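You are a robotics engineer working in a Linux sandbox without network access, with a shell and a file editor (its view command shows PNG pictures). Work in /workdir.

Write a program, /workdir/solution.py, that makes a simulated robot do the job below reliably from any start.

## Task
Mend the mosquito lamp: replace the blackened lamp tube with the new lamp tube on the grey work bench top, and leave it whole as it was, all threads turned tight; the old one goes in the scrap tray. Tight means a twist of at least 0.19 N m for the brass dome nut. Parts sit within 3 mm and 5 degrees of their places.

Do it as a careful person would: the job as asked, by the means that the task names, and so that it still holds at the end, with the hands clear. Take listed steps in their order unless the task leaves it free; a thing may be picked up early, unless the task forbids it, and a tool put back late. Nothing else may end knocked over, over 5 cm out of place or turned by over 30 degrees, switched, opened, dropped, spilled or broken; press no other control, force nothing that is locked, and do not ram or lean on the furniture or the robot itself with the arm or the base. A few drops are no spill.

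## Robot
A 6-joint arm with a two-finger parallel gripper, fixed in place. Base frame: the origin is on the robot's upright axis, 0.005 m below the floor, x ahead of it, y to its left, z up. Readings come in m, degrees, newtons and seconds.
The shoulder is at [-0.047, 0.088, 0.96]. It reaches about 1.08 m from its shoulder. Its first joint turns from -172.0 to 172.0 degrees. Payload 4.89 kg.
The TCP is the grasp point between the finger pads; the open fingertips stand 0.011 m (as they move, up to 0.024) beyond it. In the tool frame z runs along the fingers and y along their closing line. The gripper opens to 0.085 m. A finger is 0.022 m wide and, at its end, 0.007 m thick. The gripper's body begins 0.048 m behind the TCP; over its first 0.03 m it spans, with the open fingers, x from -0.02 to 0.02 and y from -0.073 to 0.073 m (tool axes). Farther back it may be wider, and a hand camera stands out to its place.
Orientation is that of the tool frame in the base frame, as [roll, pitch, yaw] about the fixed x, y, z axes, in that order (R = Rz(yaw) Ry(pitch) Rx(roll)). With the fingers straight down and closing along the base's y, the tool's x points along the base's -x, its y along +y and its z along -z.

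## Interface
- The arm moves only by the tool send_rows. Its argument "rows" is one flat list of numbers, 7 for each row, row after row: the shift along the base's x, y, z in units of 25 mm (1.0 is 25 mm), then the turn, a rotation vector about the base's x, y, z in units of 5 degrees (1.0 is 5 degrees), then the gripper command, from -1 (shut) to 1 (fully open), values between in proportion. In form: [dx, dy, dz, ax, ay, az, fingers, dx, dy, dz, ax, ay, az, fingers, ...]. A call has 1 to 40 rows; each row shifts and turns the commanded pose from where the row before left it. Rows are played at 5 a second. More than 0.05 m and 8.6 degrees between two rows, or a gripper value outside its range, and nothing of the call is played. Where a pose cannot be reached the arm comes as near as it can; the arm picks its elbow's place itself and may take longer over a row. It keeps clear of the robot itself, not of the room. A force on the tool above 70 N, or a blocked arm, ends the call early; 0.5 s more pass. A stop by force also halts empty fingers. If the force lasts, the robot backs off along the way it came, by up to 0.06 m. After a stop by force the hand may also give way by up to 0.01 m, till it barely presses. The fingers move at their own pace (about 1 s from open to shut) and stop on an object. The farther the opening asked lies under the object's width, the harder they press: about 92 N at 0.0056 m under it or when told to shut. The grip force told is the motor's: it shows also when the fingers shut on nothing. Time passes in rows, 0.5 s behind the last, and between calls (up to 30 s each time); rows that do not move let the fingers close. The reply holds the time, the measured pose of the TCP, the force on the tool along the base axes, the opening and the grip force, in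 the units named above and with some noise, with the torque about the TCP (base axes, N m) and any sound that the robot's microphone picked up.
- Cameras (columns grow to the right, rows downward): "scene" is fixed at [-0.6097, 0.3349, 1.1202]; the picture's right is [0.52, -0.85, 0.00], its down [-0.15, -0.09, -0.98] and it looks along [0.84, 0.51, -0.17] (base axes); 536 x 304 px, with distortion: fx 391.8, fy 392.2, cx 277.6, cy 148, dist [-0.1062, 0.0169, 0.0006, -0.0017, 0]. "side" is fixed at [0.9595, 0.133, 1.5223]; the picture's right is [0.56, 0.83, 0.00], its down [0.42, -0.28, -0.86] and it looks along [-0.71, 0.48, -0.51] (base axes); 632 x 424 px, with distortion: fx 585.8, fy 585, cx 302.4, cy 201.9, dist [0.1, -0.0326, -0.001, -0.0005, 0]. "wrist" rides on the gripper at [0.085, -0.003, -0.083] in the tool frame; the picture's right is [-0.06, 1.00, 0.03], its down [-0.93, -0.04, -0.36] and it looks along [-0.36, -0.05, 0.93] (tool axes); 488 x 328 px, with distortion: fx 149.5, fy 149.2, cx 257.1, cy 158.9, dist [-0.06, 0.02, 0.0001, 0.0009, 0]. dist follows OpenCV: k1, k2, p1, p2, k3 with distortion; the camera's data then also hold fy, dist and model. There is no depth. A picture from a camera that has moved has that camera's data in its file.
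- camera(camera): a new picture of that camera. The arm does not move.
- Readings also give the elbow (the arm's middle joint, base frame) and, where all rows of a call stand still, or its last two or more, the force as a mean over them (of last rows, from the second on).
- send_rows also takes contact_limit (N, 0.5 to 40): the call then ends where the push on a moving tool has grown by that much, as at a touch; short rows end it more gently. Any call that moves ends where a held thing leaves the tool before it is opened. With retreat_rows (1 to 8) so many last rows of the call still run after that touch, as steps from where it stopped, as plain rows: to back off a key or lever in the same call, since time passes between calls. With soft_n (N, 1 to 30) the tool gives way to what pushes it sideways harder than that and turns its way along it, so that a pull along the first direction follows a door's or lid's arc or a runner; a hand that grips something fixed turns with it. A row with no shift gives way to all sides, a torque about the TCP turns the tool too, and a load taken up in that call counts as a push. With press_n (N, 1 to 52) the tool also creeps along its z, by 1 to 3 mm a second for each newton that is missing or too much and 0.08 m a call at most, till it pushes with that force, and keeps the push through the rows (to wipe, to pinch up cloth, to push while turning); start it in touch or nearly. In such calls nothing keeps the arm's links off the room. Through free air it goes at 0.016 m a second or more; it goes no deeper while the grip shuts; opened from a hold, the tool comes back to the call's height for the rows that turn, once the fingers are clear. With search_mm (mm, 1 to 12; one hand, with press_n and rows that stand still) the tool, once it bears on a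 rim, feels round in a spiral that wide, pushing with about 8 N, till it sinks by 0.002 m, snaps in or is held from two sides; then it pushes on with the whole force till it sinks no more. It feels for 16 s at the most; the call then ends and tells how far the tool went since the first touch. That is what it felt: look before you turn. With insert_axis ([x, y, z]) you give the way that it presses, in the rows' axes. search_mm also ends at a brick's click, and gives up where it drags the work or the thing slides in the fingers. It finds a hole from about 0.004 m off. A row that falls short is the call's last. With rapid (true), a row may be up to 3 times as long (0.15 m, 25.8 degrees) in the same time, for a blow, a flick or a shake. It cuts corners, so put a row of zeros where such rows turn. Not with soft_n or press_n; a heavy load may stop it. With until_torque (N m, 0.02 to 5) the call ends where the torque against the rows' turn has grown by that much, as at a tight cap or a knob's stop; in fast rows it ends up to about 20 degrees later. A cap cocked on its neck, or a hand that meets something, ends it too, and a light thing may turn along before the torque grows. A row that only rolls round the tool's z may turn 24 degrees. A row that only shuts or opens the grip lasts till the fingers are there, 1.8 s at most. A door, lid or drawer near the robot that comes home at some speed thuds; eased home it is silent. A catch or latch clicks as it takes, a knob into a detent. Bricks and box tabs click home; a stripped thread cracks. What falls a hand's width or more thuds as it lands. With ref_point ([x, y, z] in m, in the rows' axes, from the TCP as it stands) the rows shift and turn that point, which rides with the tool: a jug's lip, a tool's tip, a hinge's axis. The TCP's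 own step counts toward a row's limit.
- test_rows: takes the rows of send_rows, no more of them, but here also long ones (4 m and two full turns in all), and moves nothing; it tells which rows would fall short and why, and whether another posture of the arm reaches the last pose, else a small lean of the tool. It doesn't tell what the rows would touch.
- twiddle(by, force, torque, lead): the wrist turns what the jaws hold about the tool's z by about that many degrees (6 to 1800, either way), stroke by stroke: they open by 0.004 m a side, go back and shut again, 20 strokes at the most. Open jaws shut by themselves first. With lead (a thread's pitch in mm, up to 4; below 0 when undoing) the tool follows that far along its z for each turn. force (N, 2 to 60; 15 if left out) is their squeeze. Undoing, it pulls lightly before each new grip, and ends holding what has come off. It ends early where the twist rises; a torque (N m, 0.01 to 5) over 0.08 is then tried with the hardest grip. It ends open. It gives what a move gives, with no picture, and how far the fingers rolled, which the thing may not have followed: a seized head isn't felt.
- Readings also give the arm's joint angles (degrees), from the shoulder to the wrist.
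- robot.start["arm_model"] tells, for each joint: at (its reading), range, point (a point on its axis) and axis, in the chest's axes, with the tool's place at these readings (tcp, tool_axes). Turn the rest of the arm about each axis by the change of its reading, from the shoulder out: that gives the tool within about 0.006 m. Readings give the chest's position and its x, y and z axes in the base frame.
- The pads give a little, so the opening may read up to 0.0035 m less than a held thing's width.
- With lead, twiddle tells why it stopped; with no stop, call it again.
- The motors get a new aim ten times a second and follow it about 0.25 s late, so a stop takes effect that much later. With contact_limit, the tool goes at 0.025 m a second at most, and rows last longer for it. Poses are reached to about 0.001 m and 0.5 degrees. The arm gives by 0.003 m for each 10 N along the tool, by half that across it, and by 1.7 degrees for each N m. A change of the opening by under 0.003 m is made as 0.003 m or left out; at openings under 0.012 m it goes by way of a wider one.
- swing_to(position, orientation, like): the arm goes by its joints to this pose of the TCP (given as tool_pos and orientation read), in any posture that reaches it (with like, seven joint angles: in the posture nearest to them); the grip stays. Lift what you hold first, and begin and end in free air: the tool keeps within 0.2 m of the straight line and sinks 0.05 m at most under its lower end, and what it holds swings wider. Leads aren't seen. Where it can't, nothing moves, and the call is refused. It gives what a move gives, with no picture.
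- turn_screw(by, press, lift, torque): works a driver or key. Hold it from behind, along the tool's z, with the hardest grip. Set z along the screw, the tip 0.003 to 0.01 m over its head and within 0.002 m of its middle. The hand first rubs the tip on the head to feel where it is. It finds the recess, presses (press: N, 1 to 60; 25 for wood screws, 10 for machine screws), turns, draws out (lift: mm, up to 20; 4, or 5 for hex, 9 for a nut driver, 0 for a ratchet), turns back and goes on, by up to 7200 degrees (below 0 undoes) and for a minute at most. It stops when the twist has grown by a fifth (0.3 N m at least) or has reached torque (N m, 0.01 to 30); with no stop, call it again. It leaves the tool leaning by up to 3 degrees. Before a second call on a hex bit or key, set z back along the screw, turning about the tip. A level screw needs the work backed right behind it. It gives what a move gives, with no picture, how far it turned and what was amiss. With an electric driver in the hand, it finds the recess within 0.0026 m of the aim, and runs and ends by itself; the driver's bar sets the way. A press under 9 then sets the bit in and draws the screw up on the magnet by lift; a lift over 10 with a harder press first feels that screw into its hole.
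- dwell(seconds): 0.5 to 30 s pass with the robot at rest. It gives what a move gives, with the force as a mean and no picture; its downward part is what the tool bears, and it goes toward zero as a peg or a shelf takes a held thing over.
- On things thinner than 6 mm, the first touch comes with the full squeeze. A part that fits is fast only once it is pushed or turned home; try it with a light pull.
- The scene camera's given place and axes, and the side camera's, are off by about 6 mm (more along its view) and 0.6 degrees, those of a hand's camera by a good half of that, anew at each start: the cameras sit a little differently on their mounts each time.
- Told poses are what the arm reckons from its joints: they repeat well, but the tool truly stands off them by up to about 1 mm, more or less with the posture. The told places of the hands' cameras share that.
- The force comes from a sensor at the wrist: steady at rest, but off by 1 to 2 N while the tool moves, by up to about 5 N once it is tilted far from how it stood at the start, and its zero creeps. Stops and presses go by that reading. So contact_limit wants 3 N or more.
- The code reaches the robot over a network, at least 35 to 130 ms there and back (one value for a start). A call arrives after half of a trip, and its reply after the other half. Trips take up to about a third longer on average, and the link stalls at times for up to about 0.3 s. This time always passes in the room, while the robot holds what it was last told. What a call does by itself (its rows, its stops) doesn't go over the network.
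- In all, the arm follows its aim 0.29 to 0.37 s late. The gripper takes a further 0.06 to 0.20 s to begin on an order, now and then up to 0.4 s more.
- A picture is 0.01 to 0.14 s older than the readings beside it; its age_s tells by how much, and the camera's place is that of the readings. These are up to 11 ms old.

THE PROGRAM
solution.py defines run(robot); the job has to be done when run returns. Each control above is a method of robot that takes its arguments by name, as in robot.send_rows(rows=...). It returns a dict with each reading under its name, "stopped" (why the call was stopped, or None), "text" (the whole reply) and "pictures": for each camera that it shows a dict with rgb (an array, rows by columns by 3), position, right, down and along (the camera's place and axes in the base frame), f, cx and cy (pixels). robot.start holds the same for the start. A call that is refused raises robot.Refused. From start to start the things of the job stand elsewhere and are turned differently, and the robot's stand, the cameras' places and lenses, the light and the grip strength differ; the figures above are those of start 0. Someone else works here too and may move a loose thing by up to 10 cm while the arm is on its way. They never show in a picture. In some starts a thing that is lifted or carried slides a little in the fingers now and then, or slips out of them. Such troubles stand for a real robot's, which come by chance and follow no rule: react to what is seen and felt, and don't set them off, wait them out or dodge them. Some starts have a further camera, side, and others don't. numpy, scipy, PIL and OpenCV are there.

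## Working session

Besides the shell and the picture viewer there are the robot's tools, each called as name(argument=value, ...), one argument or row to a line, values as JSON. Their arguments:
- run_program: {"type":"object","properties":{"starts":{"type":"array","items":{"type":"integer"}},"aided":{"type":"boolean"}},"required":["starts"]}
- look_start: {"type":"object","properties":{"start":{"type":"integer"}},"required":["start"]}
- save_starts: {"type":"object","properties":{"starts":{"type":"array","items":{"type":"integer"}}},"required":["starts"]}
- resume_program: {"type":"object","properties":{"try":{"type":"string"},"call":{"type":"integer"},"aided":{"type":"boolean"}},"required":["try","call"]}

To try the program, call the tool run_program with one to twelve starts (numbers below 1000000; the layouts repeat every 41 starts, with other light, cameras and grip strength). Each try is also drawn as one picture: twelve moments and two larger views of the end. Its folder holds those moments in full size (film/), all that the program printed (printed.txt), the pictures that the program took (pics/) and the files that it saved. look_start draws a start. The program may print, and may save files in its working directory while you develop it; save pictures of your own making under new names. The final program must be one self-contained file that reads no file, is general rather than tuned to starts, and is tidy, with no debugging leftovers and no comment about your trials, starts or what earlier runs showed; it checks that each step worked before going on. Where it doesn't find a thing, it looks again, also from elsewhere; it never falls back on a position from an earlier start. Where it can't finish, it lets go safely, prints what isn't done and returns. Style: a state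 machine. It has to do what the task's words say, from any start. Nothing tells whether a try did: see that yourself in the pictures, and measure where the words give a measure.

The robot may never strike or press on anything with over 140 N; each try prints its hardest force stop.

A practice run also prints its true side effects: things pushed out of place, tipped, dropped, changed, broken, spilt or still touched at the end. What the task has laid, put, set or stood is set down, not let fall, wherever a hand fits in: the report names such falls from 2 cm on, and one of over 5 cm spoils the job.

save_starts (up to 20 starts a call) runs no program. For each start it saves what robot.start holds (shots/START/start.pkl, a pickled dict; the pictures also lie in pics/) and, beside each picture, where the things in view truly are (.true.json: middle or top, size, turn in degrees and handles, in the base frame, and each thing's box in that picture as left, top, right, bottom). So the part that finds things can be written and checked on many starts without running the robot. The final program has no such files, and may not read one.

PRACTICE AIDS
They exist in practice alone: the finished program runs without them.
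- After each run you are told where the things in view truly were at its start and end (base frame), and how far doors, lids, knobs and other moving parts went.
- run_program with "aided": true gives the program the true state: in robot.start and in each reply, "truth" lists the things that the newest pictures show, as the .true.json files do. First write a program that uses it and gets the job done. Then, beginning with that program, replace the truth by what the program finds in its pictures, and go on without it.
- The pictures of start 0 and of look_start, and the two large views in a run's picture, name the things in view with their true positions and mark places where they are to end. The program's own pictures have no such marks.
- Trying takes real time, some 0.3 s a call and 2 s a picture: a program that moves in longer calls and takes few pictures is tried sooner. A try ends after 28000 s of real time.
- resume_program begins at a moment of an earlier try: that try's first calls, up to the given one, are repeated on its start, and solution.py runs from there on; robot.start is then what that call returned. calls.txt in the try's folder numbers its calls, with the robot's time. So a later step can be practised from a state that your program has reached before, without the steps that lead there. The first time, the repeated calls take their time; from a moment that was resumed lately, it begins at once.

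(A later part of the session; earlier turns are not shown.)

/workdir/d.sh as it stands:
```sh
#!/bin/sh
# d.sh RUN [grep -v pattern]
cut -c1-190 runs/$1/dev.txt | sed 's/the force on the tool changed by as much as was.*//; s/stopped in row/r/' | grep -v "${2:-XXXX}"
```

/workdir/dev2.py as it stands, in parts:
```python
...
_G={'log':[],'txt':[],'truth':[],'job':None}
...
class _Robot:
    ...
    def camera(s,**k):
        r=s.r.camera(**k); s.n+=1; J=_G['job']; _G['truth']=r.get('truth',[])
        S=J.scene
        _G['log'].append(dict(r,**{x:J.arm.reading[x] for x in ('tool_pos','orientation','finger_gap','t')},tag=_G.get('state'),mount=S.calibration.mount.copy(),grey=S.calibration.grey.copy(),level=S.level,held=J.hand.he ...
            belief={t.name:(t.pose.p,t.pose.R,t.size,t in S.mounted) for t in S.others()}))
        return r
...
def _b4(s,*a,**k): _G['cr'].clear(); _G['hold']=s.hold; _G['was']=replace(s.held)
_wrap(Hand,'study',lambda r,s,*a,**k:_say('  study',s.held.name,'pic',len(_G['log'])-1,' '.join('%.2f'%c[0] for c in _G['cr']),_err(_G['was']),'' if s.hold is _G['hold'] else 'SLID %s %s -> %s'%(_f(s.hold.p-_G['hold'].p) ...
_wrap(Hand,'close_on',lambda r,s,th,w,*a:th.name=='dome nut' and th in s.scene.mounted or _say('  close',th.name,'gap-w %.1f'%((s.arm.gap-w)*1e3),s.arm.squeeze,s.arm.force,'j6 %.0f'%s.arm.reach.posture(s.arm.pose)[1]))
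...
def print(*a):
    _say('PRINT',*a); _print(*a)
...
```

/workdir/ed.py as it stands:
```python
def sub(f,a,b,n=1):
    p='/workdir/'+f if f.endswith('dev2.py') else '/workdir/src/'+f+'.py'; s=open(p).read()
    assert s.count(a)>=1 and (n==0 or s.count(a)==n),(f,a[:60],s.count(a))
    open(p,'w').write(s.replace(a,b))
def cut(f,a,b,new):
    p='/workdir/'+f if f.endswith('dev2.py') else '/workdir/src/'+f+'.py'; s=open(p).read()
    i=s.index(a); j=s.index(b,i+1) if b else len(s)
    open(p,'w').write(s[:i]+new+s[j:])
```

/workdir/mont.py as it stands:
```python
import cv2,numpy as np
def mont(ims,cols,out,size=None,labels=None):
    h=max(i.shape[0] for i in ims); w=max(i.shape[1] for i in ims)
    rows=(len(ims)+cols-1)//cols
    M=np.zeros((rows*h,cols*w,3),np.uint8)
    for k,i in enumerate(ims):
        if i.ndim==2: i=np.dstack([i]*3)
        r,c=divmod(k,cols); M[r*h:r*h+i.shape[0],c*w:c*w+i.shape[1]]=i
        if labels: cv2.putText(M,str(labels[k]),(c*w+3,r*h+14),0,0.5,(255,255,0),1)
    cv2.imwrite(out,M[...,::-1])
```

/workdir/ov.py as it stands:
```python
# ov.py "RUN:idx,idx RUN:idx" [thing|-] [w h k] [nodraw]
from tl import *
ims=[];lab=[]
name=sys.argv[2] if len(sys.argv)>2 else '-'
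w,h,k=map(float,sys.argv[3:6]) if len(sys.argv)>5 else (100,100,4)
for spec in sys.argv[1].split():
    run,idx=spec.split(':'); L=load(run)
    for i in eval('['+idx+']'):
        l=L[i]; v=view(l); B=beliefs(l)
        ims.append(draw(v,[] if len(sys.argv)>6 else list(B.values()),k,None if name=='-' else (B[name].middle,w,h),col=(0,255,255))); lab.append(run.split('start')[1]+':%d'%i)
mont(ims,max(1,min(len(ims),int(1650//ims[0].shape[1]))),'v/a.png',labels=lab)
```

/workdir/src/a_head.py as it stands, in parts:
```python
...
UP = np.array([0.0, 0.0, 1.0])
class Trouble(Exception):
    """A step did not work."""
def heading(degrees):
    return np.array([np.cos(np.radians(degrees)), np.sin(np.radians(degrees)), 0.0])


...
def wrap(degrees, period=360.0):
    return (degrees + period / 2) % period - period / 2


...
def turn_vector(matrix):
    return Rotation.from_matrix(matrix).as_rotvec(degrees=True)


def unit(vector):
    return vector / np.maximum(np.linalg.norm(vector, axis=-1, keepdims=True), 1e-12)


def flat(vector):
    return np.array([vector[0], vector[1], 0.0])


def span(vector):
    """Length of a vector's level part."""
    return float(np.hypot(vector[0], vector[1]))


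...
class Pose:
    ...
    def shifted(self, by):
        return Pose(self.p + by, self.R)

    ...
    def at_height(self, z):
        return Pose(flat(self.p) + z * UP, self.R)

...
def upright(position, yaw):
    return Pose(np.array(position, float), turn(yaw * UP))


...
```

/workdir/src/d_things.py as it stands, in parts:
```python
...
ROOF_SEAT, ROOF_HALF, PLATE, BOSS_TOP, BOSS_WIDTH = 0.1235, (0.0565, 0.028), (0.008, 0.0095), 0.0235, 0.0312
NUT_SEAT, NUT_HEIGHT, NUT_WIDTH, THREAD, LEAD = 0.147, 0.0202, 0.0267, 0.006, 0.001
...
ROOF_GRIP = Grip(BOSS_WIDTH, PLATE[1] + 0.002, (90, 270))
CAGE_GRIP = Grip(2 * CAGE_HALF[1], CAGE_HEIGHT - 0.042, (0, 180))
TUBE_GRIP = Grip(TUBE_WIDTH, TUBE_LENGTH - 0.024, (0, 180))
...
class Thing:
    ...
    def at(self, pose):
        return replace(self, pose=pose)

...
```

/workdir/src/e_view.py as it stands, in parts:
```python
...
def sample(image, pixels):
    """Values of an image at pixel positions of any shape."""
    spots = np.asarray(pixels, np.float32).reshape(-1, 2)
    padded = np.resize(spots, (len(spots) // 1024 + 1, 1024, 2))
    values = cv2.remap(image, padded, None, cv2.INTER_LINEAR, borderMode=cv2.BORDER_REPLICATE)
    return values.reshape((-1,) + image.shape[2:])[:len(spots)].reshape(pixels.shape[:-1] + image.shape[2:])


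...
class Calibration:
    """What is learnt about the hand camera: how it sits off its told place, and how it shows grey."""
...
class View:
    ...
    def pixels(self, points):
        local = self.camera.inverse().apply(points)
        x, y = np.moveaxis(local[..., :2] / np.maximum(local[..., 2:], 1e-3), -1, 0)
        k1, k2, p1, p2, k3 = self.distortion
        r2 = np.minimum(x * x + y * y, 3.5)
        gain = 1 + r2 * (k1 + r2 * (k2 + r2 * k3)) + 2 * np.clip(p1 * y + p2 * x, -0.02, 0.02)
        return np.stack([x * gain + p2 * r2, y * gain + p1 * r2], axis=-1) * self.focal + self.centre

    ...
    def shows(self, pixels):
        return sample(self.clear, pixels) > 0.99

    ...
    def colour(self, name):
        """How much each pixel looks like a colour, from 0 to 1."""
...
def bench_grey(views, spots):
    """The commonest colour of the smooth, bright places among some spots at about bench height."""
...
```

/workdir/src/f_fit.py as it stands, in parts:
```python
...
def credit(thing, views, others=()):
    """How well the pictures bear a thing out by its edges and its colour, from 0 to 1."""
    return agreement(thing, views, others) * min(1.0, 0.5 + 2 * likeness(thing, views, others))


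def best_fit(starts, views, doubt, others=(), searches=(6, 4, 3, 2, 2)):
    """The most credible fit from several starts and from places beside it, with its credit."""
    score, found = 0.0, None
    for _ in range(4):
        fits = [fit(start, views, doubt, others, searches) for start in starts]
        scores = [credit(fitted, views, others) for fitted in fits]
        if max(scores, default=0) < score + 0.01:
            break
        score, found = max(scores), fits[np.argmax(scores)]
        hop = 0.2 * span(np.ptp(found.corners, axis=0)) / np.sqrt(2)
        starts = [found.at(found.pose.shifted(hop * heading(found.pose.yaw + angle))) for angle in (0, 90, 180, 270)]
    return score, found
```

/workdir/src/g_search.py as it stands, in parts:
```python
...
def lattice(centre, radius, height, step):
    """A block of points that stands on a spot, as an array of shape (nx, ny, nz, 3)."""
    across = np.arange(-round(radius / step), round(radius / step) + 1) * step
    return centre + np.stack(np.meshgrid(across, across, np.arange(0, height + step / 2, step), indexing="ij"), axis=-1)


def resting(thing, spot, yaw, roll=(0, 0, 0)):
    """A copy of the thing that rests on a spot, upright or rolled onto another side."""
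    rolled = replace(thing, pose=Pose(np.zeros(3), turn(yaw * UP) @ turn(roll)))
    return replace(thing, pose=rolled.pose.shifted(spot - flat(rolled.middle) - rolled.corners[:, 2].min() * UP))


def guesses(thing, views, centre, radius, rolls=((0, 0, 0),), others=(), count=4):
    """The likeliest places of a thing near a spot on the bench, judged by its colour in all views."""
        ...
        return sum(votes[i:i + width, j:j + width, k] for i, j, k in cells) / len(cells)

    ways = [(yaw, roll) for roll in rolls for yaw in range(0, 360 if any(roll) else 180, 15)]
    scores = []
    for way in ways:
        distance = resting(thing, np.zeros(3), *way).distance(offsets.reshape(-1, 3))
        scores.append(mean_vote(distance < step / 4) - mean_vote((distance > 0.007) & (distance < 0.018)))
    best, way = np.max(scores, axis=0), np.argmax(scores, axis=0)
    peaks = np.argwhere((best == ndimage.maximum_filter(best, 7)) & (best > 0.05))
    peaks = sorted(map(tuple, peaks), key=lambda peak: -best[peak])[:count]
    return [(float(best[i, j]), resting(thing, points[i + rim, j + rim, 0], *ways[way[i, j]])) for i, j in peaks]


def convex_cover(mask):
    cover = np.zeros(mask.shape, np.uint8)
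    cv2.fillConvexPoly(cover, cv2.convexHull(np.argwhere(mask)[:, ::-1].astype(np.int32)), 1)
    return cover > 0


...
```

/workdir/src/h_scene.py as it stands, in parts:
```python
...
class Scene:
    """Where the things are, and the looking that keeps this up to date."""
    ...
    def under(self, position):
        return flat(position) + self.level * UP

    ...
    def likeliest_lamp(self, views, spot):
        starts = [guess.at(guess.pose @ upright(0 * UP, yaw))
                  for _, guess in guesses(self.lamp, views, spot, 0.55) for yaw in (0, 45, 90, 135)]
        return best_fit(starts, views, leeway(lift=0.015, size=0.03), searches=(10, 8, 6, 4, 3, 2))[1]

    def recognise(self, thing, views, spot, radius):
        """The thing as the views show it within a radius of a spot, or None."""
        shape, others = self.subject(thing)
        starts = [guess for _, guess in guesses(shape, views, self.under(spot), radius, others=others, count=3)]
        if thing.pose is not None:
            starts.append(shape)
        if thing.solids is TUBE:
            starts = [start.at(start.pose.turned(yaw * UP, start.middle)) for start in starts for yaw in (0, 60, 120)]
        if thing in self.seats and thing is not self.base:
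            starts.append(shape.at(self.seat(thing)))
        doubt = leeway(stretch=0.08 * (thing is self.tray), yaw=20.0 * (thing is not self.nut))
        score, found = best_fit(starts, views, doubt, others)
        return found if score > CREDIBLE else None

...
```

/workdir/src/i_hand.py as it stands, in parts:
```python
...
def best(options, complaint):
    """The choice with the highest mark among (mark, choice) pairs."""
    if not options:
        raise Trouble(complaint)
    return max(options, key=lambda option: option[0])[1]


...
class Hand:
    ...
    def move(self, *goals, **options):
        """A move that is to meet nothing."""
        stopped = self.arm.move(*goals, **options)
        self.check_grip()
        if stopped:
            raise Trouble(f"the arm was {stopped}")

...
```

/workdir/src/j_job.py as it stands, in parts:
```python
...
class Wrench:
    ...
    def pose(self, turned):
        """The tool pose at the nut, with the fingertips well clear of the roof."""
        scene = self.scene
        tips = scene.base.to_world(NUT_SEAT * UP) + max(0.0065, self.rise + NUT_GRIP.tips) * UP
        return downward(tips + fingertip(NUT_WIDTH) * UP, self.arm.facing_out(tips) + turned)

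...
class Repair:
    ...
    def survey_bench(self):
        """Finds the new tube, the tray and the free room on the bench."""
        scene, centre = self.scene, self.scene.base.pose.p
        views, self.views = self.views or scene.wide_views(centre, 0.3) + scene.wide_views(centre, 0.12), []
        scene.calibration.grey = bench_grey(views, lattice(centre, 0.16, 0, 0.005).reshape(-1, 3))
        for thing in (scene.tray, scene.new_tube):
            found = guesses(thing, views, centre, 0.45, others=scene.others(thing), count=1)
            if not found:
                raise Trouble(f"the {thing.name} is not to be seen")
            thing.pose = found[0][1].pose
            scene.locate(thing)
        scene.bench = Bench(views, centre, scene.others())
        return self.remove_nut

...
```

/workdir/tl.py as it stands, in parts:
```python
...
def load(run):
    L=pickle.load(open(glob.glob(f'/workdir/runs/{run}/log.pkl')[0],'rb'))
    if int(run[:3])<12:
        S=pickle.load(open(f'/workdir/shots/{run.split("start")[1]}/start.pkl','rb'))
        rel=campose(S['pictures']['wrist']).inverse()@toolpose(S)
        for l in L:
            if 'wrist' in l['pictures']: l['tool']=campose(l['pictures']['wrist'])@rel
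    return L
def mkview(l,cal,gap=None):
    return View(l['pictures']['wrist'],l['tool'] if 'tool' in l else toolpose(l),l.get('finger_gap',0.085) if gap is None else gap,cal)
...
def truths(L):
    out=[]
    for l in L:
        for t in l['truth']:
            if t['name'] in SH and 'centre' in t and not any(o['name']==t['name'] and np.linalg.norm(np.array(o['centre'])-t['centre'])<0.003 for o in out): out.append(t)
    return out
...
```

run_program(
  starts=[1,3,9,12,14,15,16,17,19,2],
  aided=true,
)

```text
start 1: the program ran to its end; ended at 433 s after 191 calls; force stops 0; side effects: none; picture: runs/014_start1/film.png
truly, at the start (base frame, m): mosquito lamp base middle [0.534, 0.682, 0.821], turned -69.0 degrees; lamp tube middle [0.507, 0.872, 0.79], turned 71.0 degrees; lamp tube middle [0.526, 0.703, 0.809], turned -69.0 degrees; lamp cage middle [0.534, 0.682, 0.816], turned -69.0 degrees; lamp roof middle [0.534, 0.682, 0.876], turned -69.0 degrees; brass dome nut middle [0.534, 0.682, 0.899], turned 63.0 degrees; blackened lamp tube middle [0.542, 0.661, 0.809], turned -69.0 degrees; scrap tray top [0.753, 0.599, 0.747], turned -38.0 degrees
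truly, at the end (base frame, m): mosquito lamp base middle [0.534, 0.682, 0.821], turned -69.0 degrees; lamp tube middle [0.507, 0.872, 0.79], turned 71.0 degrees; lamp tube middle [0.526, 0.703, 0.809], turned -69.0 degrees; lamp cage middle [0.534, 0.682, 0.816], turned -69.0 degrees; lamp roof middle [0.63, 0.506, 0.754], turned -60.0 degrees; brass dome nut middle [0.446, 0.618, 0.753], turned 133.0 degrees; blackened lamp tube middle [0.542, 0.661, 0.809], turned -69.0 degrees; scrap tray top [0.753, 0.599, 0.747], turned -38.0 degrees; tennis ball middle [0.335, 0.781, 0.78], turned -18.0 degrees; brown lost property dish middle [0.335, 0.781, 0.755], turned -18.0 degrees; scrap tray middle [0.753, 0.599, 0.757], turned -38.0 degrees; lamp leaflet middle [0.735, 0.936, 0.868], turned -33.0 degrees; thumb nut middle [0.254, 0.863, 0.754], turned -64.0 degrees; yellow pump head middle [0.293, 0.925, 0.753], turned -83.0 degrees; pink pump middle [0.372, 1.019, 0.803], turned -41.0 degrees; yellow pump middle [0.332, 1.053, 0.803], turned -41.0 degrees
remove_cage: the arm was stopped in row 29: the force on the tool changed by as much as was asked; the commanded pose now lies on the row's line, as far along as the tool got
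remove_cage: the arm was stopped in row 29: the force on the tool changed by as much as was asked; the commanded pose now lies on the row's line, as far along as the tool got
remove_cage: the arm was stopped in row 29: the force on the tool changed by as much as was asked; the commanded pose now lies on the row's line, as far along as the tool got
remove_cage: the arm was stopped in row 29: the force on the tool changed by as much as was asked; the commanded pose now lies on the row's line, as far along as the tool got
remove_cage: the arm was stopped in row 29: the force on the tool changed by as much as was asked; the commanded pose now lies on the row's line, as far along as the tool got
remove_cage: the arm was stopped in row 29: the force on the tool changed by as much as was asked; the commanded pose now lies on the row's line, as far along as the tool got
Not done: blackened tube in the scrap tray; new tube fitted; lamp built up and nut tight

start 3: the program ran to its end; ended at 440 s after 191 calls; force stops 0; side effects: none; picture: runs/014_start3/film.png
truly, at the start (base frame, m): mosquito lamp base middle [0.476, 0.749, 0.819], turned -74.0 degrees; lamp tube middle [0.279, 0.852, 0.787], turned 78.0 degrees; lamp tube middle [0.469, 0.771, 0.806], turned -74.0 degrees; lamp cage middle [0.476, 0.749, 0.813], turned -74.0 degrees; lamp roof middle [0.476, 0.749, 0.875], turned -74.0 degrees; brass dome nut middle [0.476, 0.749, 0.899], turned 86.0 degrees; blackened lamp tube middle [0.482, 0.727, 0.806], turned -74.0 degrees; scrap tray top [0.626, 0.629, 0.742], turned -37.0 degrees
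truly, at the end (base frame, m): mosquito lamp base middle [0.476, 0.749, 0.819], turned -74.0 degrees; lamp tube middle [0.279, 0.852, 0.787], turned 78.0 degrees; lamp tube middle [0.469, 0.771, 0.806], turned -74.0 degrees; lamp cage middle [0.476, 0.749, 0.813], turned -74.0 degrees; lamp roof middle [0.468, 0.557, 0.75], turned -60.0 degrees; brass dome nut middle [0.388, 0.653, 0.748], turned 162.0 degrees; blackened lamp tube middle [0.482, 0.727, 0.806], turned -74.0 degrees; scrap tray top [0.626, 0.629, 0.742], turned -37.0 degrees; scrap tray middle [0.626, 0.629, 0.751], turned -37.0 degrees; lamp leaflet middle [0.609, 0.987, 0.861], turned -44.0 degrees; tennis ball middle [0.16, 0.762, 0.775], turned 28.0 degrees; brown lost property dish middle [0.16, 0.762, 0.751], turned 28.0 degrees; pink pump middle [0.185, 0.987, 0.796], turned -32.0 degrees; yellow pump head middle [0.145, 0.915, 0.748], turned -78.0 degrees; yellow pump middle [0.142, 1.014, 0.796], turned -32.0 degrees
remove_cage: the arm was stopped in row 30: the force on the tool changed by as much as was asked; the commanded pose now lies on the row's line, as far along as the tool got
remove_cage: the arm was stopped in row 30: the force on the tool changed by as much as was asked; the commanded pose now lies on the row's line, as far along as the tool got
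remove_cage: the arm was stopped in row 30: the force on the tool changed by as much as was asked; the commanded pose now lies on the row's line, as far along as the tool got
remove_cage: the arm was stopped in row 30: the force on the tool changed by as much as was asked; the commanded pose now lies on the row's line, as far along as the tool got
remove_cage: the arm was stopped in row 30: the force on the tool changed by as much as was asked; the commanded pose now lies on the row's line, as far along as the tool got
remove_cage: the arm was stopped in row 29: the force on the tool changed by as much as was asked; the commanded pose now lies on the row's line, as far along as the tool got
Not done: blackened tube in the scrap tray; new tube fitted; lamp built up and nut tight

start 9: the program ran to its end; ended at 537 s after 228 calls; force stops 0; side effects: none; picture: runs/014_start9/film.png
truly, at the start (base frame, m): mosquito lamp base middle [0.107, 0.641, 0.813], turned -16.0 degrees; lamp tube middle [-0.061, 0.845, 0.783], turned -162.0 degrees; lamp tube middle [0.087, 0.647, 0.802], turned -16.0 degrees; lamp cage middle [0.107, 0.641, 0.808], turned -16.0 degrees; lamp roof middle [0.107, 0.641, 0.866], turned -16.0 degrees; brass dome nut middle [0.107, 0.641, 0.887], turned -16.0 degrees; blackened lamp tube middle [0.128, 0.635, 0.802], turned -16.0 degrees; scrap tray top [0.103, 0.775, 0.741], turned -9.0 degrees
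truly, at the end (base frame, m): mosquito lamp base middle [0.107, 0.641, 0.813], turned -16.0 degrees; lamp tube middle [-0.061, 0.845, 0.783], turned -162.0 degrees; lamp tube middle [0.087, 0.647, 0.802], turned -16.0 degrees; lamp cage middle [0.107, 0.641, 0.808], turned -16.0 degrees; lamp roof middle [0.284, 0.72, 0.748], turned -30.0 degrees; brass dome nut middle [-0.011, 0.577, 0.747], turned -170.0 degrees; blackened lamp tube middle [0.128, 0.635, 0.802], turned -16.0 degrees; scrap tray top [0.103, 0.775, 0.741], turned -9.0 degrees; scrap tray middle [0.103, 0.775, 0.75], turned -9.0 degrees; tennis ball middle [-0.21, 0.62, 0.773], turned -16.0 degrees; brown lost property dish middle [-0.21, 0.62, 0.749], turned -16.0 degrees; yellow pump head middle [-0.204, 0.754, 0.747], turned -15.0 degrees; lamp leaflet middle [0.111, 1.018, 0.872], turned 4.0 degrees; pink pump middle [-0.265, 0.856, 0.798], turned -2.0 degrees
remove_cage: the arm was stopped in row 29: the force on the tool changed by as much as was asked; the commanded pose now lies on the row's line, as far along as the tool got
remove_cage: the arm was stopped in row 29: the force on the tool changed by as much as was asked; the commanded pose now lies on the row's line, as far along as the tool got
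remove_cage: the arm was stopped in row 29: the force on the tool changed by as much as was asked; the commanded pose now lies on the row's line, as far along as the tool got
remove_cage: the arm was stopped in row 29: the force on the tool changed by as much as was asked; the commanded pose now lies on the row's line, as far along as the tool got
remove_cage: the arm was stopped in row 29: the force on the tool changed by as much as was asked; the commanded pose now lies on the row's line, as far along as the tool got
remove_cage: the arm was stopped in row 29: the force on the tool changed by as much as was asked; the commanded pose now lies on the row's line, as far along as the tool got
Not done: blackened tube in the scrap tray; new tube fitted; lamp built up and nut tight

start 12: the program ran to its end; ended at 1018 s after 458 calls; force stops 0; side effects: none; picture: runs/014_start12/film.png
truly, at the start (base frame, m): mosquito lamp base middle [0.28, 0.606, 0.819], turned -11.0 degrees; lamp tube middle [0.15, 0.606, 0.788], turned -39.0 degrees; lamp tube middle [0.259, 0.61, 0.807], turned -11.0 degrees; lamp cage middle [0.28, 0.606, 0.814], turned -11.0 degrees; lamp roof middle [0.28, 0.606, 0.873], turned -11.0 degrees; brass dome nut middle [0.28, 0.606, 0.896], turned -30.0 degrees; blackened lamp tube middle [0.302, 0.602, 0.807], turned -11.0 degrees; scrap tray top [0.346, 0.763, 0.745], turned 5.0 degrees
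truly, at the end (base frame, m): mosquito lamp base middle [0.281, 0.606, 0.819], turned -11.0 degrees; lamp tube middle [0.302, 0.602, 0.807], turned -11.0 degrees; lamp tube middle [0.259, 0.611, 0.807], turned -11.0 degrees; lamp cage middle [0.28, 0.606, 0.814], turned -11.0 degrees; lamp roof middle [0.28, 0.606, 0.873], turned -11.0 degrees; brass dome nut middle [0.281, 0.606, 0.895], turned -58.0 degrees; blackened lamp tube middle [0.342, 0.762, 0.752], turned -174.0 degrees; scrap tray top [0.36, 0.765, 0.745], turned 6.0 degrees; scrap tray middle [0.36, 0.765, 0.754], turned 6.0 degrees; lamp leaflet middle [0.193, 0.993, 0.877], turned -2.0 degrees; tennis ball middle [-0.113, 0.727, 0.778], turned -35.0 degrees
fit_nut: the dome nut is not where it was

start 14: the program ran to its end; ended at 458 s after 205 calls; force stops 0; side effects: none; picture: runs/014_start14/film.png
truly, at the start (base frame, m): mosquito lamp base middle [0.219, 0.775, 0.82], turned -7.0 degrees; lamp tube middle [0.085, 0.817, 0.788], turned 58.0 degrees; lamp tube middle [0.196, 0.778, 0.808], turned -7.0 degrees; lamp cage middle [0.219, 0.775, 0.815], turned -7.0 degrees; lamp roof middle [0.219, 0.775, 0.877], turned -7.0 degrees; brass dome nut middle [0.219, 0.775, 0.901], turned -58.0 degrees; blackened lamp tube middle [0.241, 0.772, 0.808], turned -7.0 degrees; scrap tray top [0.224, 0.629, 0.743], turned 114.0 degrees; tennis ball middle [-0.082, 0.656, 0.776], turned -58.0 degrees; thumb nut middle [-0.223, 0.715, 0.75], turned -19.0 degrees; brown lost property dish middle [-0.082, 0.656, 0.752], turned -58.0 degrees; yellow pump head middle [-0.176, 0.742, 0.75], turned 3.0 degrees; thumb nut middle [-0.371, 0.735, 0.75], turned 11.0 degrees;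 teal pump head middle [-0.234, 0.789, 0.75], turned 7.0 degrees
truly, at the end (base frame, m): mosquito lamp base middle [0.219, 0.775, 0.82], turned -7.0 degrees; lamp tube middle [0.085, 0.817, 0.788], turned 58.0 degrees; lamp tube middle [0.196, 0.778, 0.808], turned -7.0 degrees; lamp cage middle [0.219, 0.775, 0.815], turned -7.0 degrees; lamp roof middle [0.075, 0.631, 0.751], turned 0.0 degrees; brass dome nut middle [0.363, 0.671, 0.749], turned -80.0 degrees; blackened lamp tube middle [0.241, 0.772, 0.808], turned -7.0 degrees; scrap tray top [0.224, 0.629, 0.743], turned 114.0 degrees; scrap tray middle [0.224, 0.629, 0.752], turned 114.0 degrees; lamp leaflet middle [0.222, 1.045, 0.882], turned -19.0 degrees; tennis ball middle [-0.082, 0.656, 0.776], turned -58.0 degrees; brown lost property dish middle [-0.082, 0.656, 0.752], turned -58.0 degrees; pink pump middle [-0.177, 0.9, 0.803], turned -11.0 degrees; yellow pump head middle [-0.176, 0.742, 0.75], turned 3.0 degrees
remove_cage: the arm was stopped in row 29: the force on the tool changed by as much as was asked; the commanded pose now lies on the row's line, as far along as the tool got
remove_cage: the arm was stopped in row 30: the force on the tool changed by as much as was asked; the commanded pose now lies on the row's line, as far along as the tool got
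remove_cage: the arm was stopped in row 30: the force on the tool changed by as much as was asked; the commanded pose now lies on the row's line, as far along as the tool got
remove_cage: the arm was stopped in row 29: the force on the tool changed by as much as was asked; the commanded pose now lies on the row's line, as far along as the tool got
remove_cage: the arm was stopped in row 29: the force on the tool changed by as much as was asked; the commanded pose now lies on the row's line, as far along as the tool got
remove_cage: the arm was stopped in row 30: the force on the tool changed by as much as was asked; the commanded pose now lies on the row's line, as far along as the tool got
Not done: blackened tube in the scrap tray; new tube fitted; lamp built up and nut tight

start 15: the program ran to its end; ended at 1039 s after 493 calls; force stops 0; side effects: none; picture: runs/014_start15/film.png
truly, at the start (base frame, m): mosquito lamp base middle [0.014, 0.886, 0.823], turned 2.0 degrees; lamp tube middle [-0.004, 0.779, 0.792], turned 136.0 degrees; lamp tube middle [-0.007, 0.886, 0.811], turned 2.0 degrees; lamp cage middle [0.014, 0.886, 0.818], turned 2.0 degrees; lamp roof middle [0.014, 0.886, 0.877], turned 2.0 degrees; brass dome nut middle [0.014, 0.886, 0.898], turned -128.0 degrees; blackened lamp tube middle [0.036, 0.887, 0.811], turned 2.0 degrees; scrap tray top [0.18, 0.883, 0.749], turned 15.0 degrees; tennis ball middle [-0.327, 0.688, 0.783], turned 7.0 degrees; brown lost property dish middle [-0.327, 0.688, 0.759], turned 7.0 degrees; thumb nut middle [-0.446, 0.7, 0.756], turned 15.0 degrees
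truly, at the end (base frame, m): mosquito lamp base middle [0.014, 0.887, 0.823], turned 1.0 degrees; lamp tube middle [0.036, 0.888, 0.811], turned -178.0 degrees; lamp tube middle [-0.007, 0.887, 0.811], turned 1.0 degrees; lamp cage middle [0.014, 0.887, 0.818], turned 1.0 degrees; lamp roof middle [0.014, 0.887, 0.876], turned 2.0 degrees; brass dome nut middle [0.014, 0.887, 0.898], turned 27.0 degrees; blackened lamp tube middle [0.178, 0.881, 0.756], turned -165.0 degrees; scrap tray top [0.195, 0.886, 0.749], turned 15.0 degrees; lamp leaflet middle [-0.039, 1.097, 0.883], turned 3.0 degrees; scrap tray middle [0.195, 0.886, 0.759], turned 15.0 degrees; yellow pump head middle [-0.321, 0.83, 0.756], turned 23.0 degrees; pink pump middle [-0.385, 0.914, 0.805], turned 3.0 degrees; tennis ball middle [-0.327, 0.688, 0.783], turned 7.0 degrees; brown lost property dish middle [-0.327, 0.688, 0.759], turned 7.0 degrees
remove_cage: the arm was stopped in row 29: the force on the tool changed by as much as was asked; the commanded pose now lies on the row's line, as far along as the tool got
remove_cage: the arm was stopped in row 29: the force on the tool changed by as much as was asked; the commanded pose now lies on the row's line, as far along as the tool got
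remove_cage: the arm was stopped in row 29: the force on the tool changed by as much as was asked; the commanded pose now lies on the row's line, as far along as the tool got

start 16: the program ran to its end; ended at 454 s after 204 calls; force stops 0; side effects: none; picture: runs/014_start16/film.png
truly, at the start (base frame, m): mosquito lamp base middle [0.111, 0.664, 0.824], turned -51.0 degrees; lamp tube middle [-0.067, 0.873, 0.792], turned 23.0 degrees; lamp tube middle [0.097, 0.682, 0.812], turned -51.0 degrees; lamp cage middle [0.111, 0.664, 0.819], turned -51.0 degrees; lamp roof middle [0.111, 0.664, 0.88], turned -51.0 degrees; brass dome nut middle [0.111, 0.664, 0.904], turned 158.0 degrees; blackened lamp tube middle [0.125, 0.647, 0.812], turned -51.0 degrees; scrap tray top [0.338, 0.704, 0.748], turned -1.0 degrees
truly, at the end (base frame, m): mosquito lamp base middle [0.111, 0.664, 0.824], turned -51.0 degrees; lamp tube middle [-0.067, 0.873, 0.792], turned 23.0 degrees; lamp tube middle [0.097, 0.682, 0.812], turned -51.0 degrees; lamp cage middle [0.111, 0.664, 0.819], turned -51.0 degrees; lamp roof middle [0.192, 0.823, 0.756], turned 0.0 degrees; brass dome nut middle [0.024, 0.601, 0.754], turned -152.0 degrees; blackened lamp tube middle [0.125, 0.647, 0.812], turned -51.0 degrees; scrap tray top [0.338, 0.704, 0.748], turned -1.0 degrees; tennis ball middle [-0.115, 0.678, 0.781], turned 12.0 degrees; brown lost property dish middle [-0.115, 0.678, 0.757], turned 12.0 degrees; scrap tray middle [0.338, 0.704, 0.758], turned -1.0 degrees; lamp leaflet middle [0.167, 1.041, 0.875], turned -18.0 degrees; yellow pump head middle [-0.198, 0.827, 0.754], turned -58.0 degrees; pink pump middle [-0.203, 0.894, 0.801], turned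 -12.0 degrees; teal pump head middle [-0.243, 0.767, 0.754], turned -42.0 degrees; thumb nut middle [-0.276, 0.672, 0.755], turned -66.0 degrees
remove_cage: the arm was stopped in row 30: the force on the tool changed by as much as was asked; the commanded pose now lies on the row's line, as far along as the tool got
remove_cage: the arm was stopped in row 30: the force on the tool changed by as much as was asked; the commanded pose now lies on the row's line, as far along as the tool got
remove_cage: the arm was stopped in row 30: the force on the tool changed by as much as was asked; the commanded pose now lies on the row's line, as far along as the tool got
remove_cage: the arm was stopped in row 30: the force on the tool changed by as much as was asked; the commanded pose now lies on the row's line, as far along as the tool got
remove_cage: the arm was stopped in row 30: the force on the tool changed by as much as was asked; the commanded pose now lies on the row's line, as far along as the tool got
remove_cage: the arm was stopped in row 30: the force on the tool changed by as much as was asked; the commanded pose now lies on the row's line, as far along as the tool got
Not done: blackened tube in the scrap tray; new tube fitted; lamp built up and nut tight

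start 17: the program ran to its end; ended at 740 s after 301 calls; force stops 0; side effects: none; picture: runs/014_start17/film.png
truly, at the start (base frame, m): mosquito lamp base middle [0.534, 0.579, 0.827], turned -38.0 degrees; lamp tube middle [0.511, 0.765, 0.795], turned 41.0 degrees; lamp tube middle [0.516, 0.593, 0.814], turned -38.0 degrees; lamp cage middle [0.534, 0.579, 0.821], turned -38.0 degrees; lamp roof middle [0.534, 0.579, 0.881], turned -38.0 degrees; brass dome nut middle [0.534, 0.579, 0.903], turned -38.0 degrees; blackened lamp tube middle [0.551, 0.565, 0.814], turned -38.0 degrees; scrap tray top [0.675, 0.652, 0.751], turned -128.0 degrees
truly, at the end (base frame, m): mosquito lamp base middle [0.534, 0.579, 0.827], turned -38.0 degrees; lamp tube middle [0.511, 0.765, 0.795], turned 41.0 degrees; lamp tube middle [0.516, 0.593, 0.814], turned -38.0 degrees; lamp cage middle [0.534, 0.579, 0.821], turned -38.0 degrees; lamp roof middle [0.534, 0.579, 0.881], turned -38.0 degrees; brass dome nut middle [0.534, 0.579, 0.903], turned -38.0 degrees; blackened lamp tube middle [0.551, 0.565, 0.814], turned -38.0 degrees; scrap tray top [0.675, 0.652, 0.751], turned -128.0 degrees; scrap tray middle [0.675, 0.652, 0.761], turned -128.0 degrees; lamp leaflet middle [0.687, 0.914, 0.875], turned -33.0 degrees; tennis ball middle [0.298, 0.736, 0.784], turned 0.0 degrees; brown lost property dish middle [0.298, 0.736, 0.76], turned 0.0 degrees
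measure_lamp: the lamp is not where it was seen
measure_lamp: the lamp is not where it was seen
find_lamp: row 1 steps farther than a row can; nothing moved
measure_lamp: the lamp is not where it was seen
measure_lamp: the lamp is not where it was seen
measure_lamp: the lamp is not where it was seen
measure_lamp: the lamp is not where it was seen
Not done: blackened tube in the scrap tray; new tube fitted; lamp built up and nut tight

start 19: the program ran to its end; ended at 532 s after 239 calls; force stops 0; side effects: none; picture: runs/014_start19/film.png
truly, at the start (base frame, m): mosquito lamp base middle [0.321, 0.548, 0.824], turned -23.0 degrees; lamp tube middle [0.43, 0.529, 0.792], turned -149.0 degrees; lamp tube middle [0.301, 0.557, 0.812], turned -23.0 degrees; lamp cage middle [0.321, 0.548, 0.819], turned -23.0 degrees; lamp roof middle [0.321, 0.548, 0.88], turned -23.0 degrees; brass dome nut middle [0.321, 0.548, 0.903], turned -104.0 degrees; blackened lamp tube middle [0.342, 0.539, 0.812], turned -23.0 degrees; scrap tray top [0.538, 0.623, 0.748], turned -28.0 degrees
truly, at the end (base frame, m): mosquito lamp base middle [0.321, 0.548, 0.824], turned -23.0 degrees; lamp tube middle [0.43, 0.529, 0.792], turned -149.0 degrees; lamp tube middle [0.301, 0.557, 0.812], turned -23.0 degrees; lamp cage middle [0.321, 0.548, 0.819], turned -23.0 degrees; lamp roof middle [0.185, 0.627, 0.756], turned -30.0 degrees; brass dome nut middle [0.384, 0.669, 0.754], turned 14.0 degrees; blackened lamp tube middle [0.342, 0.539, 0.812], turned -23.0 degrees; scrap tray top [0.538, 0.623, 0.748], turned -28.0 degrees; scrap tray middle [0.538, 0.623, 0.757], turned -28.0 degrees; lamp leaflet middle [0.491, 0.858, 0.874], turned -33.0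 degrees; tennis ball middle [0.072, 0.78, 0.781], turned -56.0 degrees; brown lost property dish middle [0.072, 0.78, 0.757], turned -56.0 degrees
remove_cage: the arm was stopped in row 30: the force on the tool changed by as much as was asked; the commanded pose now lies on the row's line, as far along as the tool got
remove_cage: the arm was stopped in row 30: the force on the tool changed by as much as was asked; the commanded pose now lies on the row's line, as far along as the tool got
remove_cage: the arm was stopped in row 30: the force on the tool changed by as much as was asked; the commanded pose now lies on the row's line, as far along as the tool got
remove_cage: the arm was stopped in row 30: the force on the tool changed by as much as was asked; the commanded pose now lies on the row's line, as far along as the tool got
remove_cage: the arm was stopped in row 30: the force on the tool changed by as much as was asked; the commanded pose now lies on the row's line, as far along as the tool got
remove_cage: the arm was stopped in row 30: the force on the tool changed by as much as was asked; the commanded pose now lies on the row's line, as far along as the tool got
Not done: blackened tube in the scrap tray; new tube fitted; lamp built up and nut tight

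start 2: the program ran to its end; ended at 536 s after 233 calls; force stops 0; side effects: none; picture: runs/014_start2/film.png
truly, at the start (base frame, m): mosquito lamp base middle [0.129, 0.628, 0.819], turned -8.0 degrees; lamp tube middle [0.188, 0.722, 0.788], turned -169.0 degrees; lamp tube middle [0.107, 0.631, 0.807], turned -8.0 degrees; lamp cage middle [0.129, 0.628, 0.814], turned -8.0 degrees; lamp roof middle [0.129, 0.628, 0.874], turned -8.0 degrees; brass dome nut middle [0.129, 0.628, 0.896], turned -8.0 degrees; blackened lamp tube middle [0.151, 0.625, 0.807], turned -8.0 degrees; scrap tray top [0.28, 0.775, 0.744], turned -21.0 degrees; tennis ball middle [-0.218, 0.695, 0.777], turned -60.0 degrees; brown lost property dish middle [-0.218, 0.695, 0.753], turned -60.0 degrees
truly, at the end (base frame, m): mosquito lamp base middle [0.129, 0.628, 0.819], turned -8.0 degrees; lamp tube middle [0.188, 0.722, 0.788], turned -169.0 degrees; lamp tube middle [0.107, 0.631, 0.807], turned -8.0 degrees; lamp cage middle [0.129, 0.628, 0.814], turned -8.0 degrees; lamp roof middle [0.081, 0.788, 0.752], turned -26.0 degrees; brass dome nut middle [-0.023, 0.652, 0.751], turned 174.0 degrees; blackened lamp tube middle [0.151, 0.625, 0.807], turned -8.0 degrees; scrap tray top [0.28, 0.775, 0.744], turned -21.0 degrees; scrap tray middle [0.28, 0.775, 0.753], turned -21.0 degrees; tennis ball middle [-0.218, 0.695, 0.777], turned -60.0 degrees; brown lost property dish middle [-0.218, 0.695, 0.753], turned -60.0 degrees; lamp leaflet middle [0.057, 1.031, 0.878], turned -15.0 degrees
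remove_cage: the arm was stopped in row 30: the force on the tool changed by as much as was asked; the commanded pose now lies on the row's line, as far along as the tool got
remove_cage: the arm was stopped in row 30: the force on the tool changed by as much as was asked; the commanded pose now lies on the row's line, as far along as the tool got
remove_cage: the arm was stopped in row 30: the force on the tool changed by as much as was asked; the commanded pose now lies on the row's line, as far along as the tool got
remove_cage: the arm was stopped in row 30: the force on the tool changed by as much as was asked; the commanded pose now lies on the row's line, as far along as the tool got
remove_cage: the arm was stopped in row 30: the force on the tool changed by as much as was asked; the commanded pose now lies on the row's line, as far along as the tool got
remove_cage: the arm was stopped in row 30: the force on the tool changed by as much as was asked; the commanded pose now lies on the row's line, as far along as the tool got
Not done: blackened tube in the scrap tray; new tube fitted; lamp built up and nut tight
```

```bash
cd /workdir && grep -h "stop" runs/014_start{1,9}/dev.txt | sed 's/stopped.*\[/[/' | tail -2; ./d.sh 014_start17 | head -16; python st.py '014_start1[25]' m; grep -h "wrench tighten" runs/014_start1[25]/dev.txt | cut -c1-330; python ov.py "014_start17:10,11,12,13" - 0 0 1.6
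```

```text
 524.8 #224       stop [-0.2, 0.2, 0.6] z 0.1057 
 532.2 #224 PRINT remove_cage: the arm was stopped in row 29: the force on the tool changed by as much as was asked; the commanded pose now lies on the row's line, as far along as the tool got
   0.0 #0 STATE find_lamp
  70.7 #32   found 0.49/0.82@0 0.42/0.78@13 0.42/0.73@35 0.38/0.77@31 ERR[255.4 215.8 -15.9] yaw -4.5 tilt 0.0/0
  70.7 #32 STATE measure_lamp
 104.9 #40 PRINT measure_lamp: the lamp is not where it was seen
 104.9 #40 STATE recover
 109.9 #43 STATE find_lamp
 184.0 #75   found 0.53/0.81@0 0.50/0.40@323 0.41/0.76@29 0.40/0.82@9 ERR[120.0 320.6 1.7] yaw 71.3 tilt 0.0/0
 184.0 #75 STATE measure_lamp
 215.2 #83 PRINT measure_lamp: the lamp is not where it was seen
 215.2 #83 STATE recover
 220.1 #86 STATE find_lamp
 342.3 #135 PRINT find_lamp: row 1 steps farther than a row can; nothing moved
 342.3 #135 STATE recover
 346.8 #138 STATE find_lamp
 408.5 #170   found 0.81/0.78@0 0.56/0.89@15 0.48/0.90@20 0.45/0.79@16 ERR[272.8 230.3 -6.4] yaw -79.0 tilt 0.0/0
 408.5 #170 STATE measure_lamp
014_start12 nut[0,1] slid:nut[0.0,0.0,0.0] slid:roof[0.0,0.0,0.0] slid:cage[0.0,0.0,0.0] slid:tube[-0.0,0.0,0.0] slid:tube[0.0,0.0,0.0] slid:tube[0.0,0.0,0.0] slid:cage[0.0,0.0,0.0] slid:cage[0.0,0.0,0.0] slid:roof[-0.0,0.0,0.0] slid:roof[-0.0,0.0,0.0] slid:nut[0.0,-0.0,0.0] slid:nut[0.0,-0.0,0.0] T=0.30
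   moved brass dome nut 54 fit_nut [0.027 0.085 0.   ]
014_start15 remove_cage[0,0,0,0] recover[0,0,0] cage[2] nut[5] slid:nut[0.0,0.0,0.0] slid:roof[0.0,0.0,0.0] slid:cage[-1.4,0.0,7.3] slid:tube[0.0,-0.0,0.0] slid:tube[0.0,0.0,0.0] slid:tube[0.0,0.0,0.0] slid:cage[0.0,-0.0,0.0] slid:cage[0.0,0.0,0.0] slid:roof[0.0,0.0,0.0] slid:roof[0.0,0.0,-0.0] slid:nut[0.0,-0.0,0.0] slid:nut[0.0,0.0,-0.0] slid:nut[-0.0,0.0,-0.0] T=0.42
1012.6 #453   wrench tighten 0.305 rise 0.0 axis 0.1 0.11/12/0.2 0.18/17/0.1 0.18/19/0.1 0.21/20/0.0 0.28/21/-0.1 0.29/19/-0.2 0.15/21/-0.3 0.29/19/-0.5 0.33/19/-0.7 0.32/21/-0.8 0.34/19/-0.9 0.38/19/-1.0 [-0.7  -2.77 19.27] 37.4 ERR[0.6 0.1 -0.3] yaw 0.4 tilt 0.0/0
1033.5 #488   wrench tighten 0.41500000000000004 rise 0.0 axis 0.0 -0.09/8/0.1 0.20/14/-0.8 0.02/16/-1.6 0.13/17/-1.9 0.11/19/-2.3 0.36/18/-2.5 0.33/18/-2.7 0.22/21/-2.7 0.38/17/-2.9 0.51/20/-3.1 0.43/21/-3.2 [ 0.18 -1.53 20.03] 56.6 ERR[-0.0 0.2 -0.1] yaw -0.0 tilt 0.0/0
```

View /workdir/v/a.png

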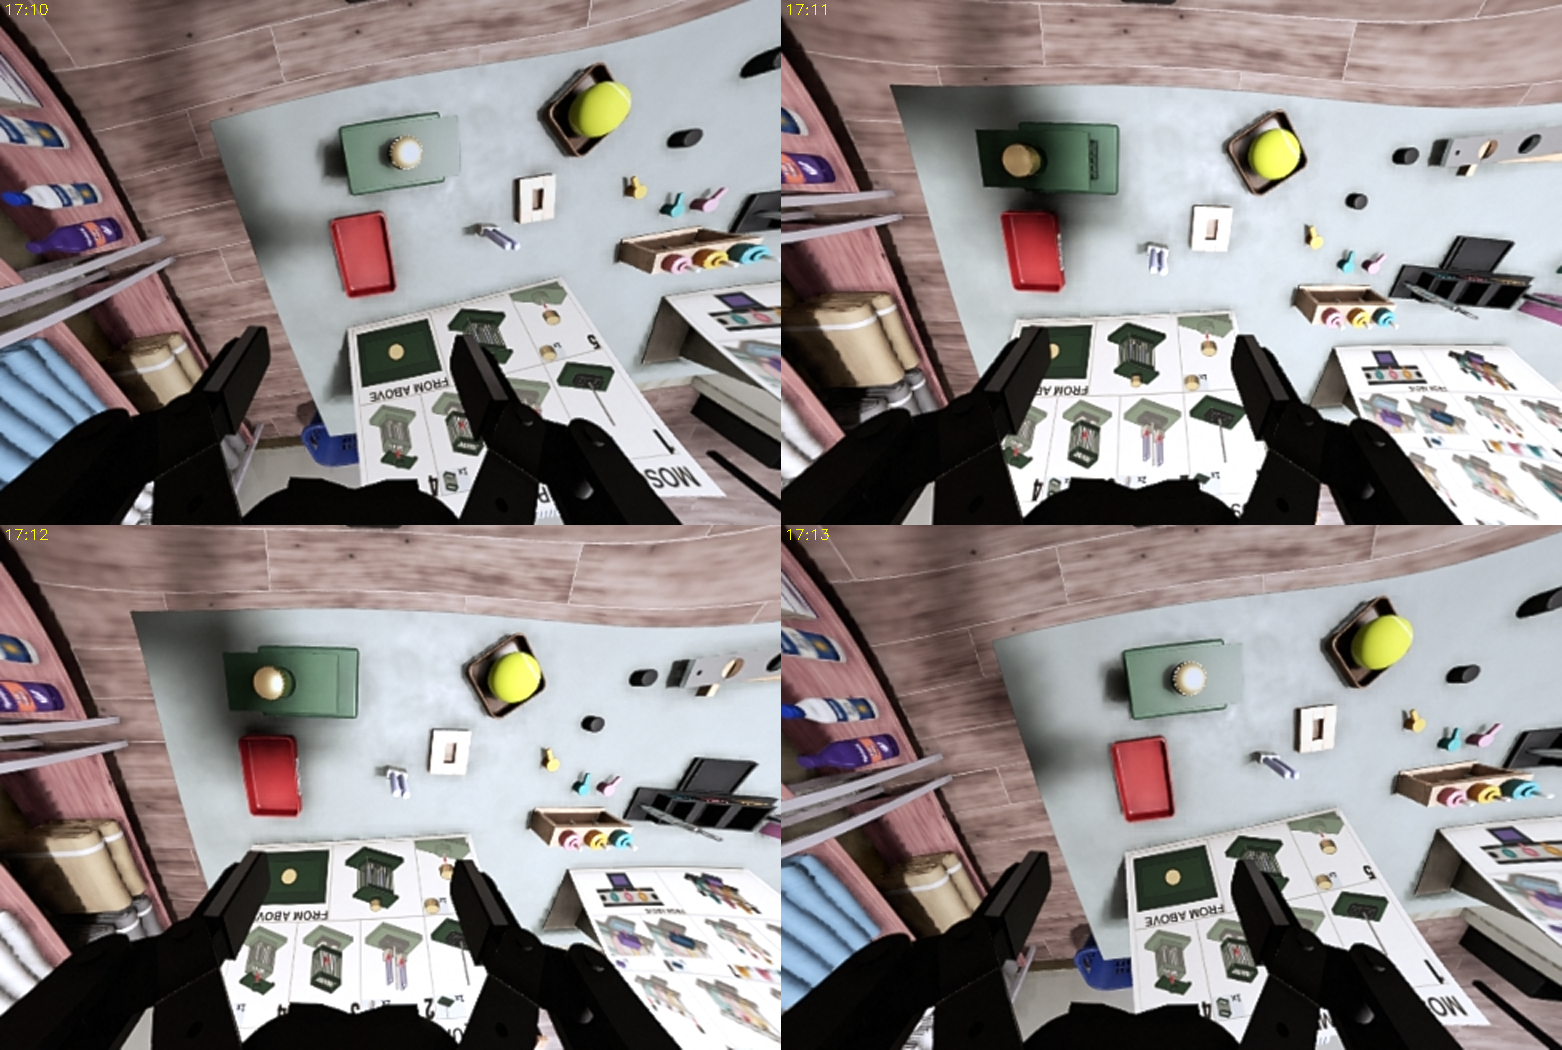

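```bash
cd /workdir && python - <<'EOF'
from ed import *
sub('g_search','''def convex_cover''','''def lamp_spots(views, centre, radius, count=3):
    """The likeliest places of the whole lamp: a light nut amid a green roof over a dark body, in every view."""
    spots = lattice(centre, radius, 0, 0.005)[:, :, 0]
    roof = [0.023 * heading(angle) + (ROOF_SEAT + PLATE[1]) * UP for angle in range(0, 360, 30)]
    nut = [0.007 * heading(angle) + (NUT_SEAT + NUT_HEIGHT / 2) * UP for angle in range(0, 360, 60)]
    body = [0.015 * heading(angle) + z * UP for angle in range(0, 360, 90) for z in (0.01, 0.05)]
    votes, voters = np.zeros(spots.shape[:2]), np.ones(spots.shape[:2])
    for view in views:
        green, dark = view.colour("green"), view.colour("black or green")
        shares = [sample(image, view.pixels(spots[:, :, None] + points)).mean(axis=2)
                  for image, points in ((green, roof), (1 - dark, nut), (dark, body))]
        shown = view.shows(view.pixels(spots + NUT_SEAT * UP))
        votes += shown * np.sqrt(np.prod(shares, axis=0) * shares[0])
        voters += shown
    return [spots[peak] for peak in peaks(votes / voters, 15)[:count]]


def convex_cover''')
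sub('g_search','''    peaks = np.argwhere((best == ndimage.maximum_filter(best, 7)) & (best > 0.05))
    peaks = sorted(map(tuple, peaks), key=lambda peak: -best[peak])[:count]
    return [(float(best[i, j]), resting(thing, points[i + rim, j + rim, 0], *ways[way[i, j]])) for i, j in peaks]
''','''    return [resting(thing, points[i + rim, j + rim, 0], *ways[way[i, j]]) for i, j in peaks(best, 7)[:count]]
''')
sub('g_search','''def resting(''','''def peaks(scores, apart):
    """The cells where a map of scores is highest within its neighbourhood, the best first."""
    cells = np.argwhere((scores == ndimage.maximum_filter(scores, apart)) & (scores > 0.05))
    return sorted(map(tuple, cells), key=lambda cell: -scores[cell])


def resting(''')
sub('h_scene','[guess for _, guess in guesses(shape, views, self.under(spot), radius, others=others, count=3)]','guesses(shape, views, self.under(spot), radius, others=others, count=3)')
sub('j_job','found[0][1].pose','found[0].pose')
cut('h_scene','        starts = [guess.at(guess.pose @','        return best_fit','''        lamp = replace(self.lamp, size=np.ones(3))
        starts = [lamp.at(upright(place, yaw)) for place in lamp_spots(views, spot, 0.6) for yaw in range(0, 180, 30)]
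''')
sub('f_fit','''        starts = [found.at(found.pose.shifted(hop * heading(found.pose.yaw + angle))) for angle in (0, 90, 180, 270)]''','''        start = starts[np.argmax(scores)]
        starts = [start.at(found.pose.shifted(hop * heading(found.pose.yaw + angle)).at_height(start.pose.p[2]))
                  for angle in (0, 90, 180, 270)]''')
sub('d_things','CAGE_HEIGHT - 0.042','CAGE_HEIGHT - 0.034')
sub('dev2.py',"'' if s.hold is _G['hold'] else","'' if np.linalg.norm(s.hold.p-_G['hold'].p)<0.001 and np.linalg.norm(turn_vector(s.hold.R@_G['hold'].R.T))<3 else")
sub('i_hand','raise Trouble(f"the arm was {stopped}")','raise Trouble("the hand met something on its way")')
EOF
cat > t14.py <<'EOF'
from tl import *
for r in sorted(glob.glob('runs/01[234]_*'))[int(sys.argv[1])::2]:
    L=load(r[5:]); n=4 if r[5:8]=='014' else 3
    cal=Calibration(); V=[mkview(l,cal) for l in L[:n]]; S=Scene(None)
    mid=S.under(0.76*unit(flat(np.mean([l['tool_pos'] for l in L[:n]],0))))
    cal.grey=bench_grey(V,lattice(mid,0.55,0,0.01).reshape(-1,3))
    t=[t for t in truths(L[:12]) if t['name']=='mosquito lamp base'][0]
    _p=peaks; sc=[]
    def peaks(s,a):
        o=_p(s,a); sc.extend(s[c] for c in o[:3]); return o
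    t0=time.time(); sp=lamp_spots(V,mid,0.6); peaks=_p
    lamp=S.likeliest_lamp(V,mid)
    print(r[5:],np.round([span(s-t['centre'])*1e3 for s in sp]),np.round(sc,2),'fit',round(span(lamp.pose.p-t['centre'])*1e3),round(wrap(lamp.pose.yaw-t['yaw'],180)),round(credit(lamp,V),2),round(time.time()-t0,1),flush=True)
EOF
export OMP_NUM_THREADS=1; python t14.py 0 > v/o1.txt & python t14.py 1 > v/o2.txt; wait; cat v/o1.txt v/o2.txt | sort
```

```text
012_start10 [  4. 281. 271.] [] fit 5 0 0.7 4.3
012_start4 [  3. 302. 268.] [] fit 5 -1 0.63 4.0
012_start5 [  5. 167.  89.] [] fit 2 0 0.78 4.1
012_start7 [  9. 356. 361.] [] fit 1 -1 0.6 4.2
013_start0 [  6. 322. 318.] [] fit 4 -1 0.7 3.9
013_start11 [ 17. 230.  59.] [] fit 6 0 0.83 3.9
013_start12 [  1. 293. 328.] [] fit 5 0 0.6 4.1
013_start13 [ 10. 331. 336.] [] fit 5 -1 0.7 4.3
013_start18 [  8.  59. 280.] [] fit 7 0 0.76 4.2
013_start2 [  7. 282. 345.] [] fit 2 0 0.77 4.5
013_start6 [  9. 288. 208.] [] fit 10 1 0.7 3.9
013_start7 [  9. 366. 361.] [] fit 1 -1 0.61 4.2
013_start8 [  9. 228.  53.] [] fit 4 0 0.77 4.4
013_start9 [ 45. 317. 280.] [] fit 7 -1 0.73 4.5
014_start1 [  3. 254. 228.] [] fit 4 0 0.81 5.5
014_start12 [  5. 287. 287.] [] fit 5 1 0.56 5.4
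014_start14 [ 15. 161.  90.] [] fit 3 0 0.81 5.3
014_start15 [119.  16. 155.] [] fit 1 0 0.78 5.7
014_start16 [284.  51. 293.] [] fit 46 76 0.28 5.0
014_start17 [  9. 242. 180.] [] fit 6 0 0.76 5.8
014_start19 [ 10. 287. 276.] [] fit 6 0 0.69 5.5
014_start2 [  3. 273.  59.] [] fit 2 0 0.75 6.0
014_start3 [  9. 137.  87.] [] fit 7 0 0.8 5.7
014_start9 [ 12. 320. 267.] [] fit 6 0 0.69 5.1
```

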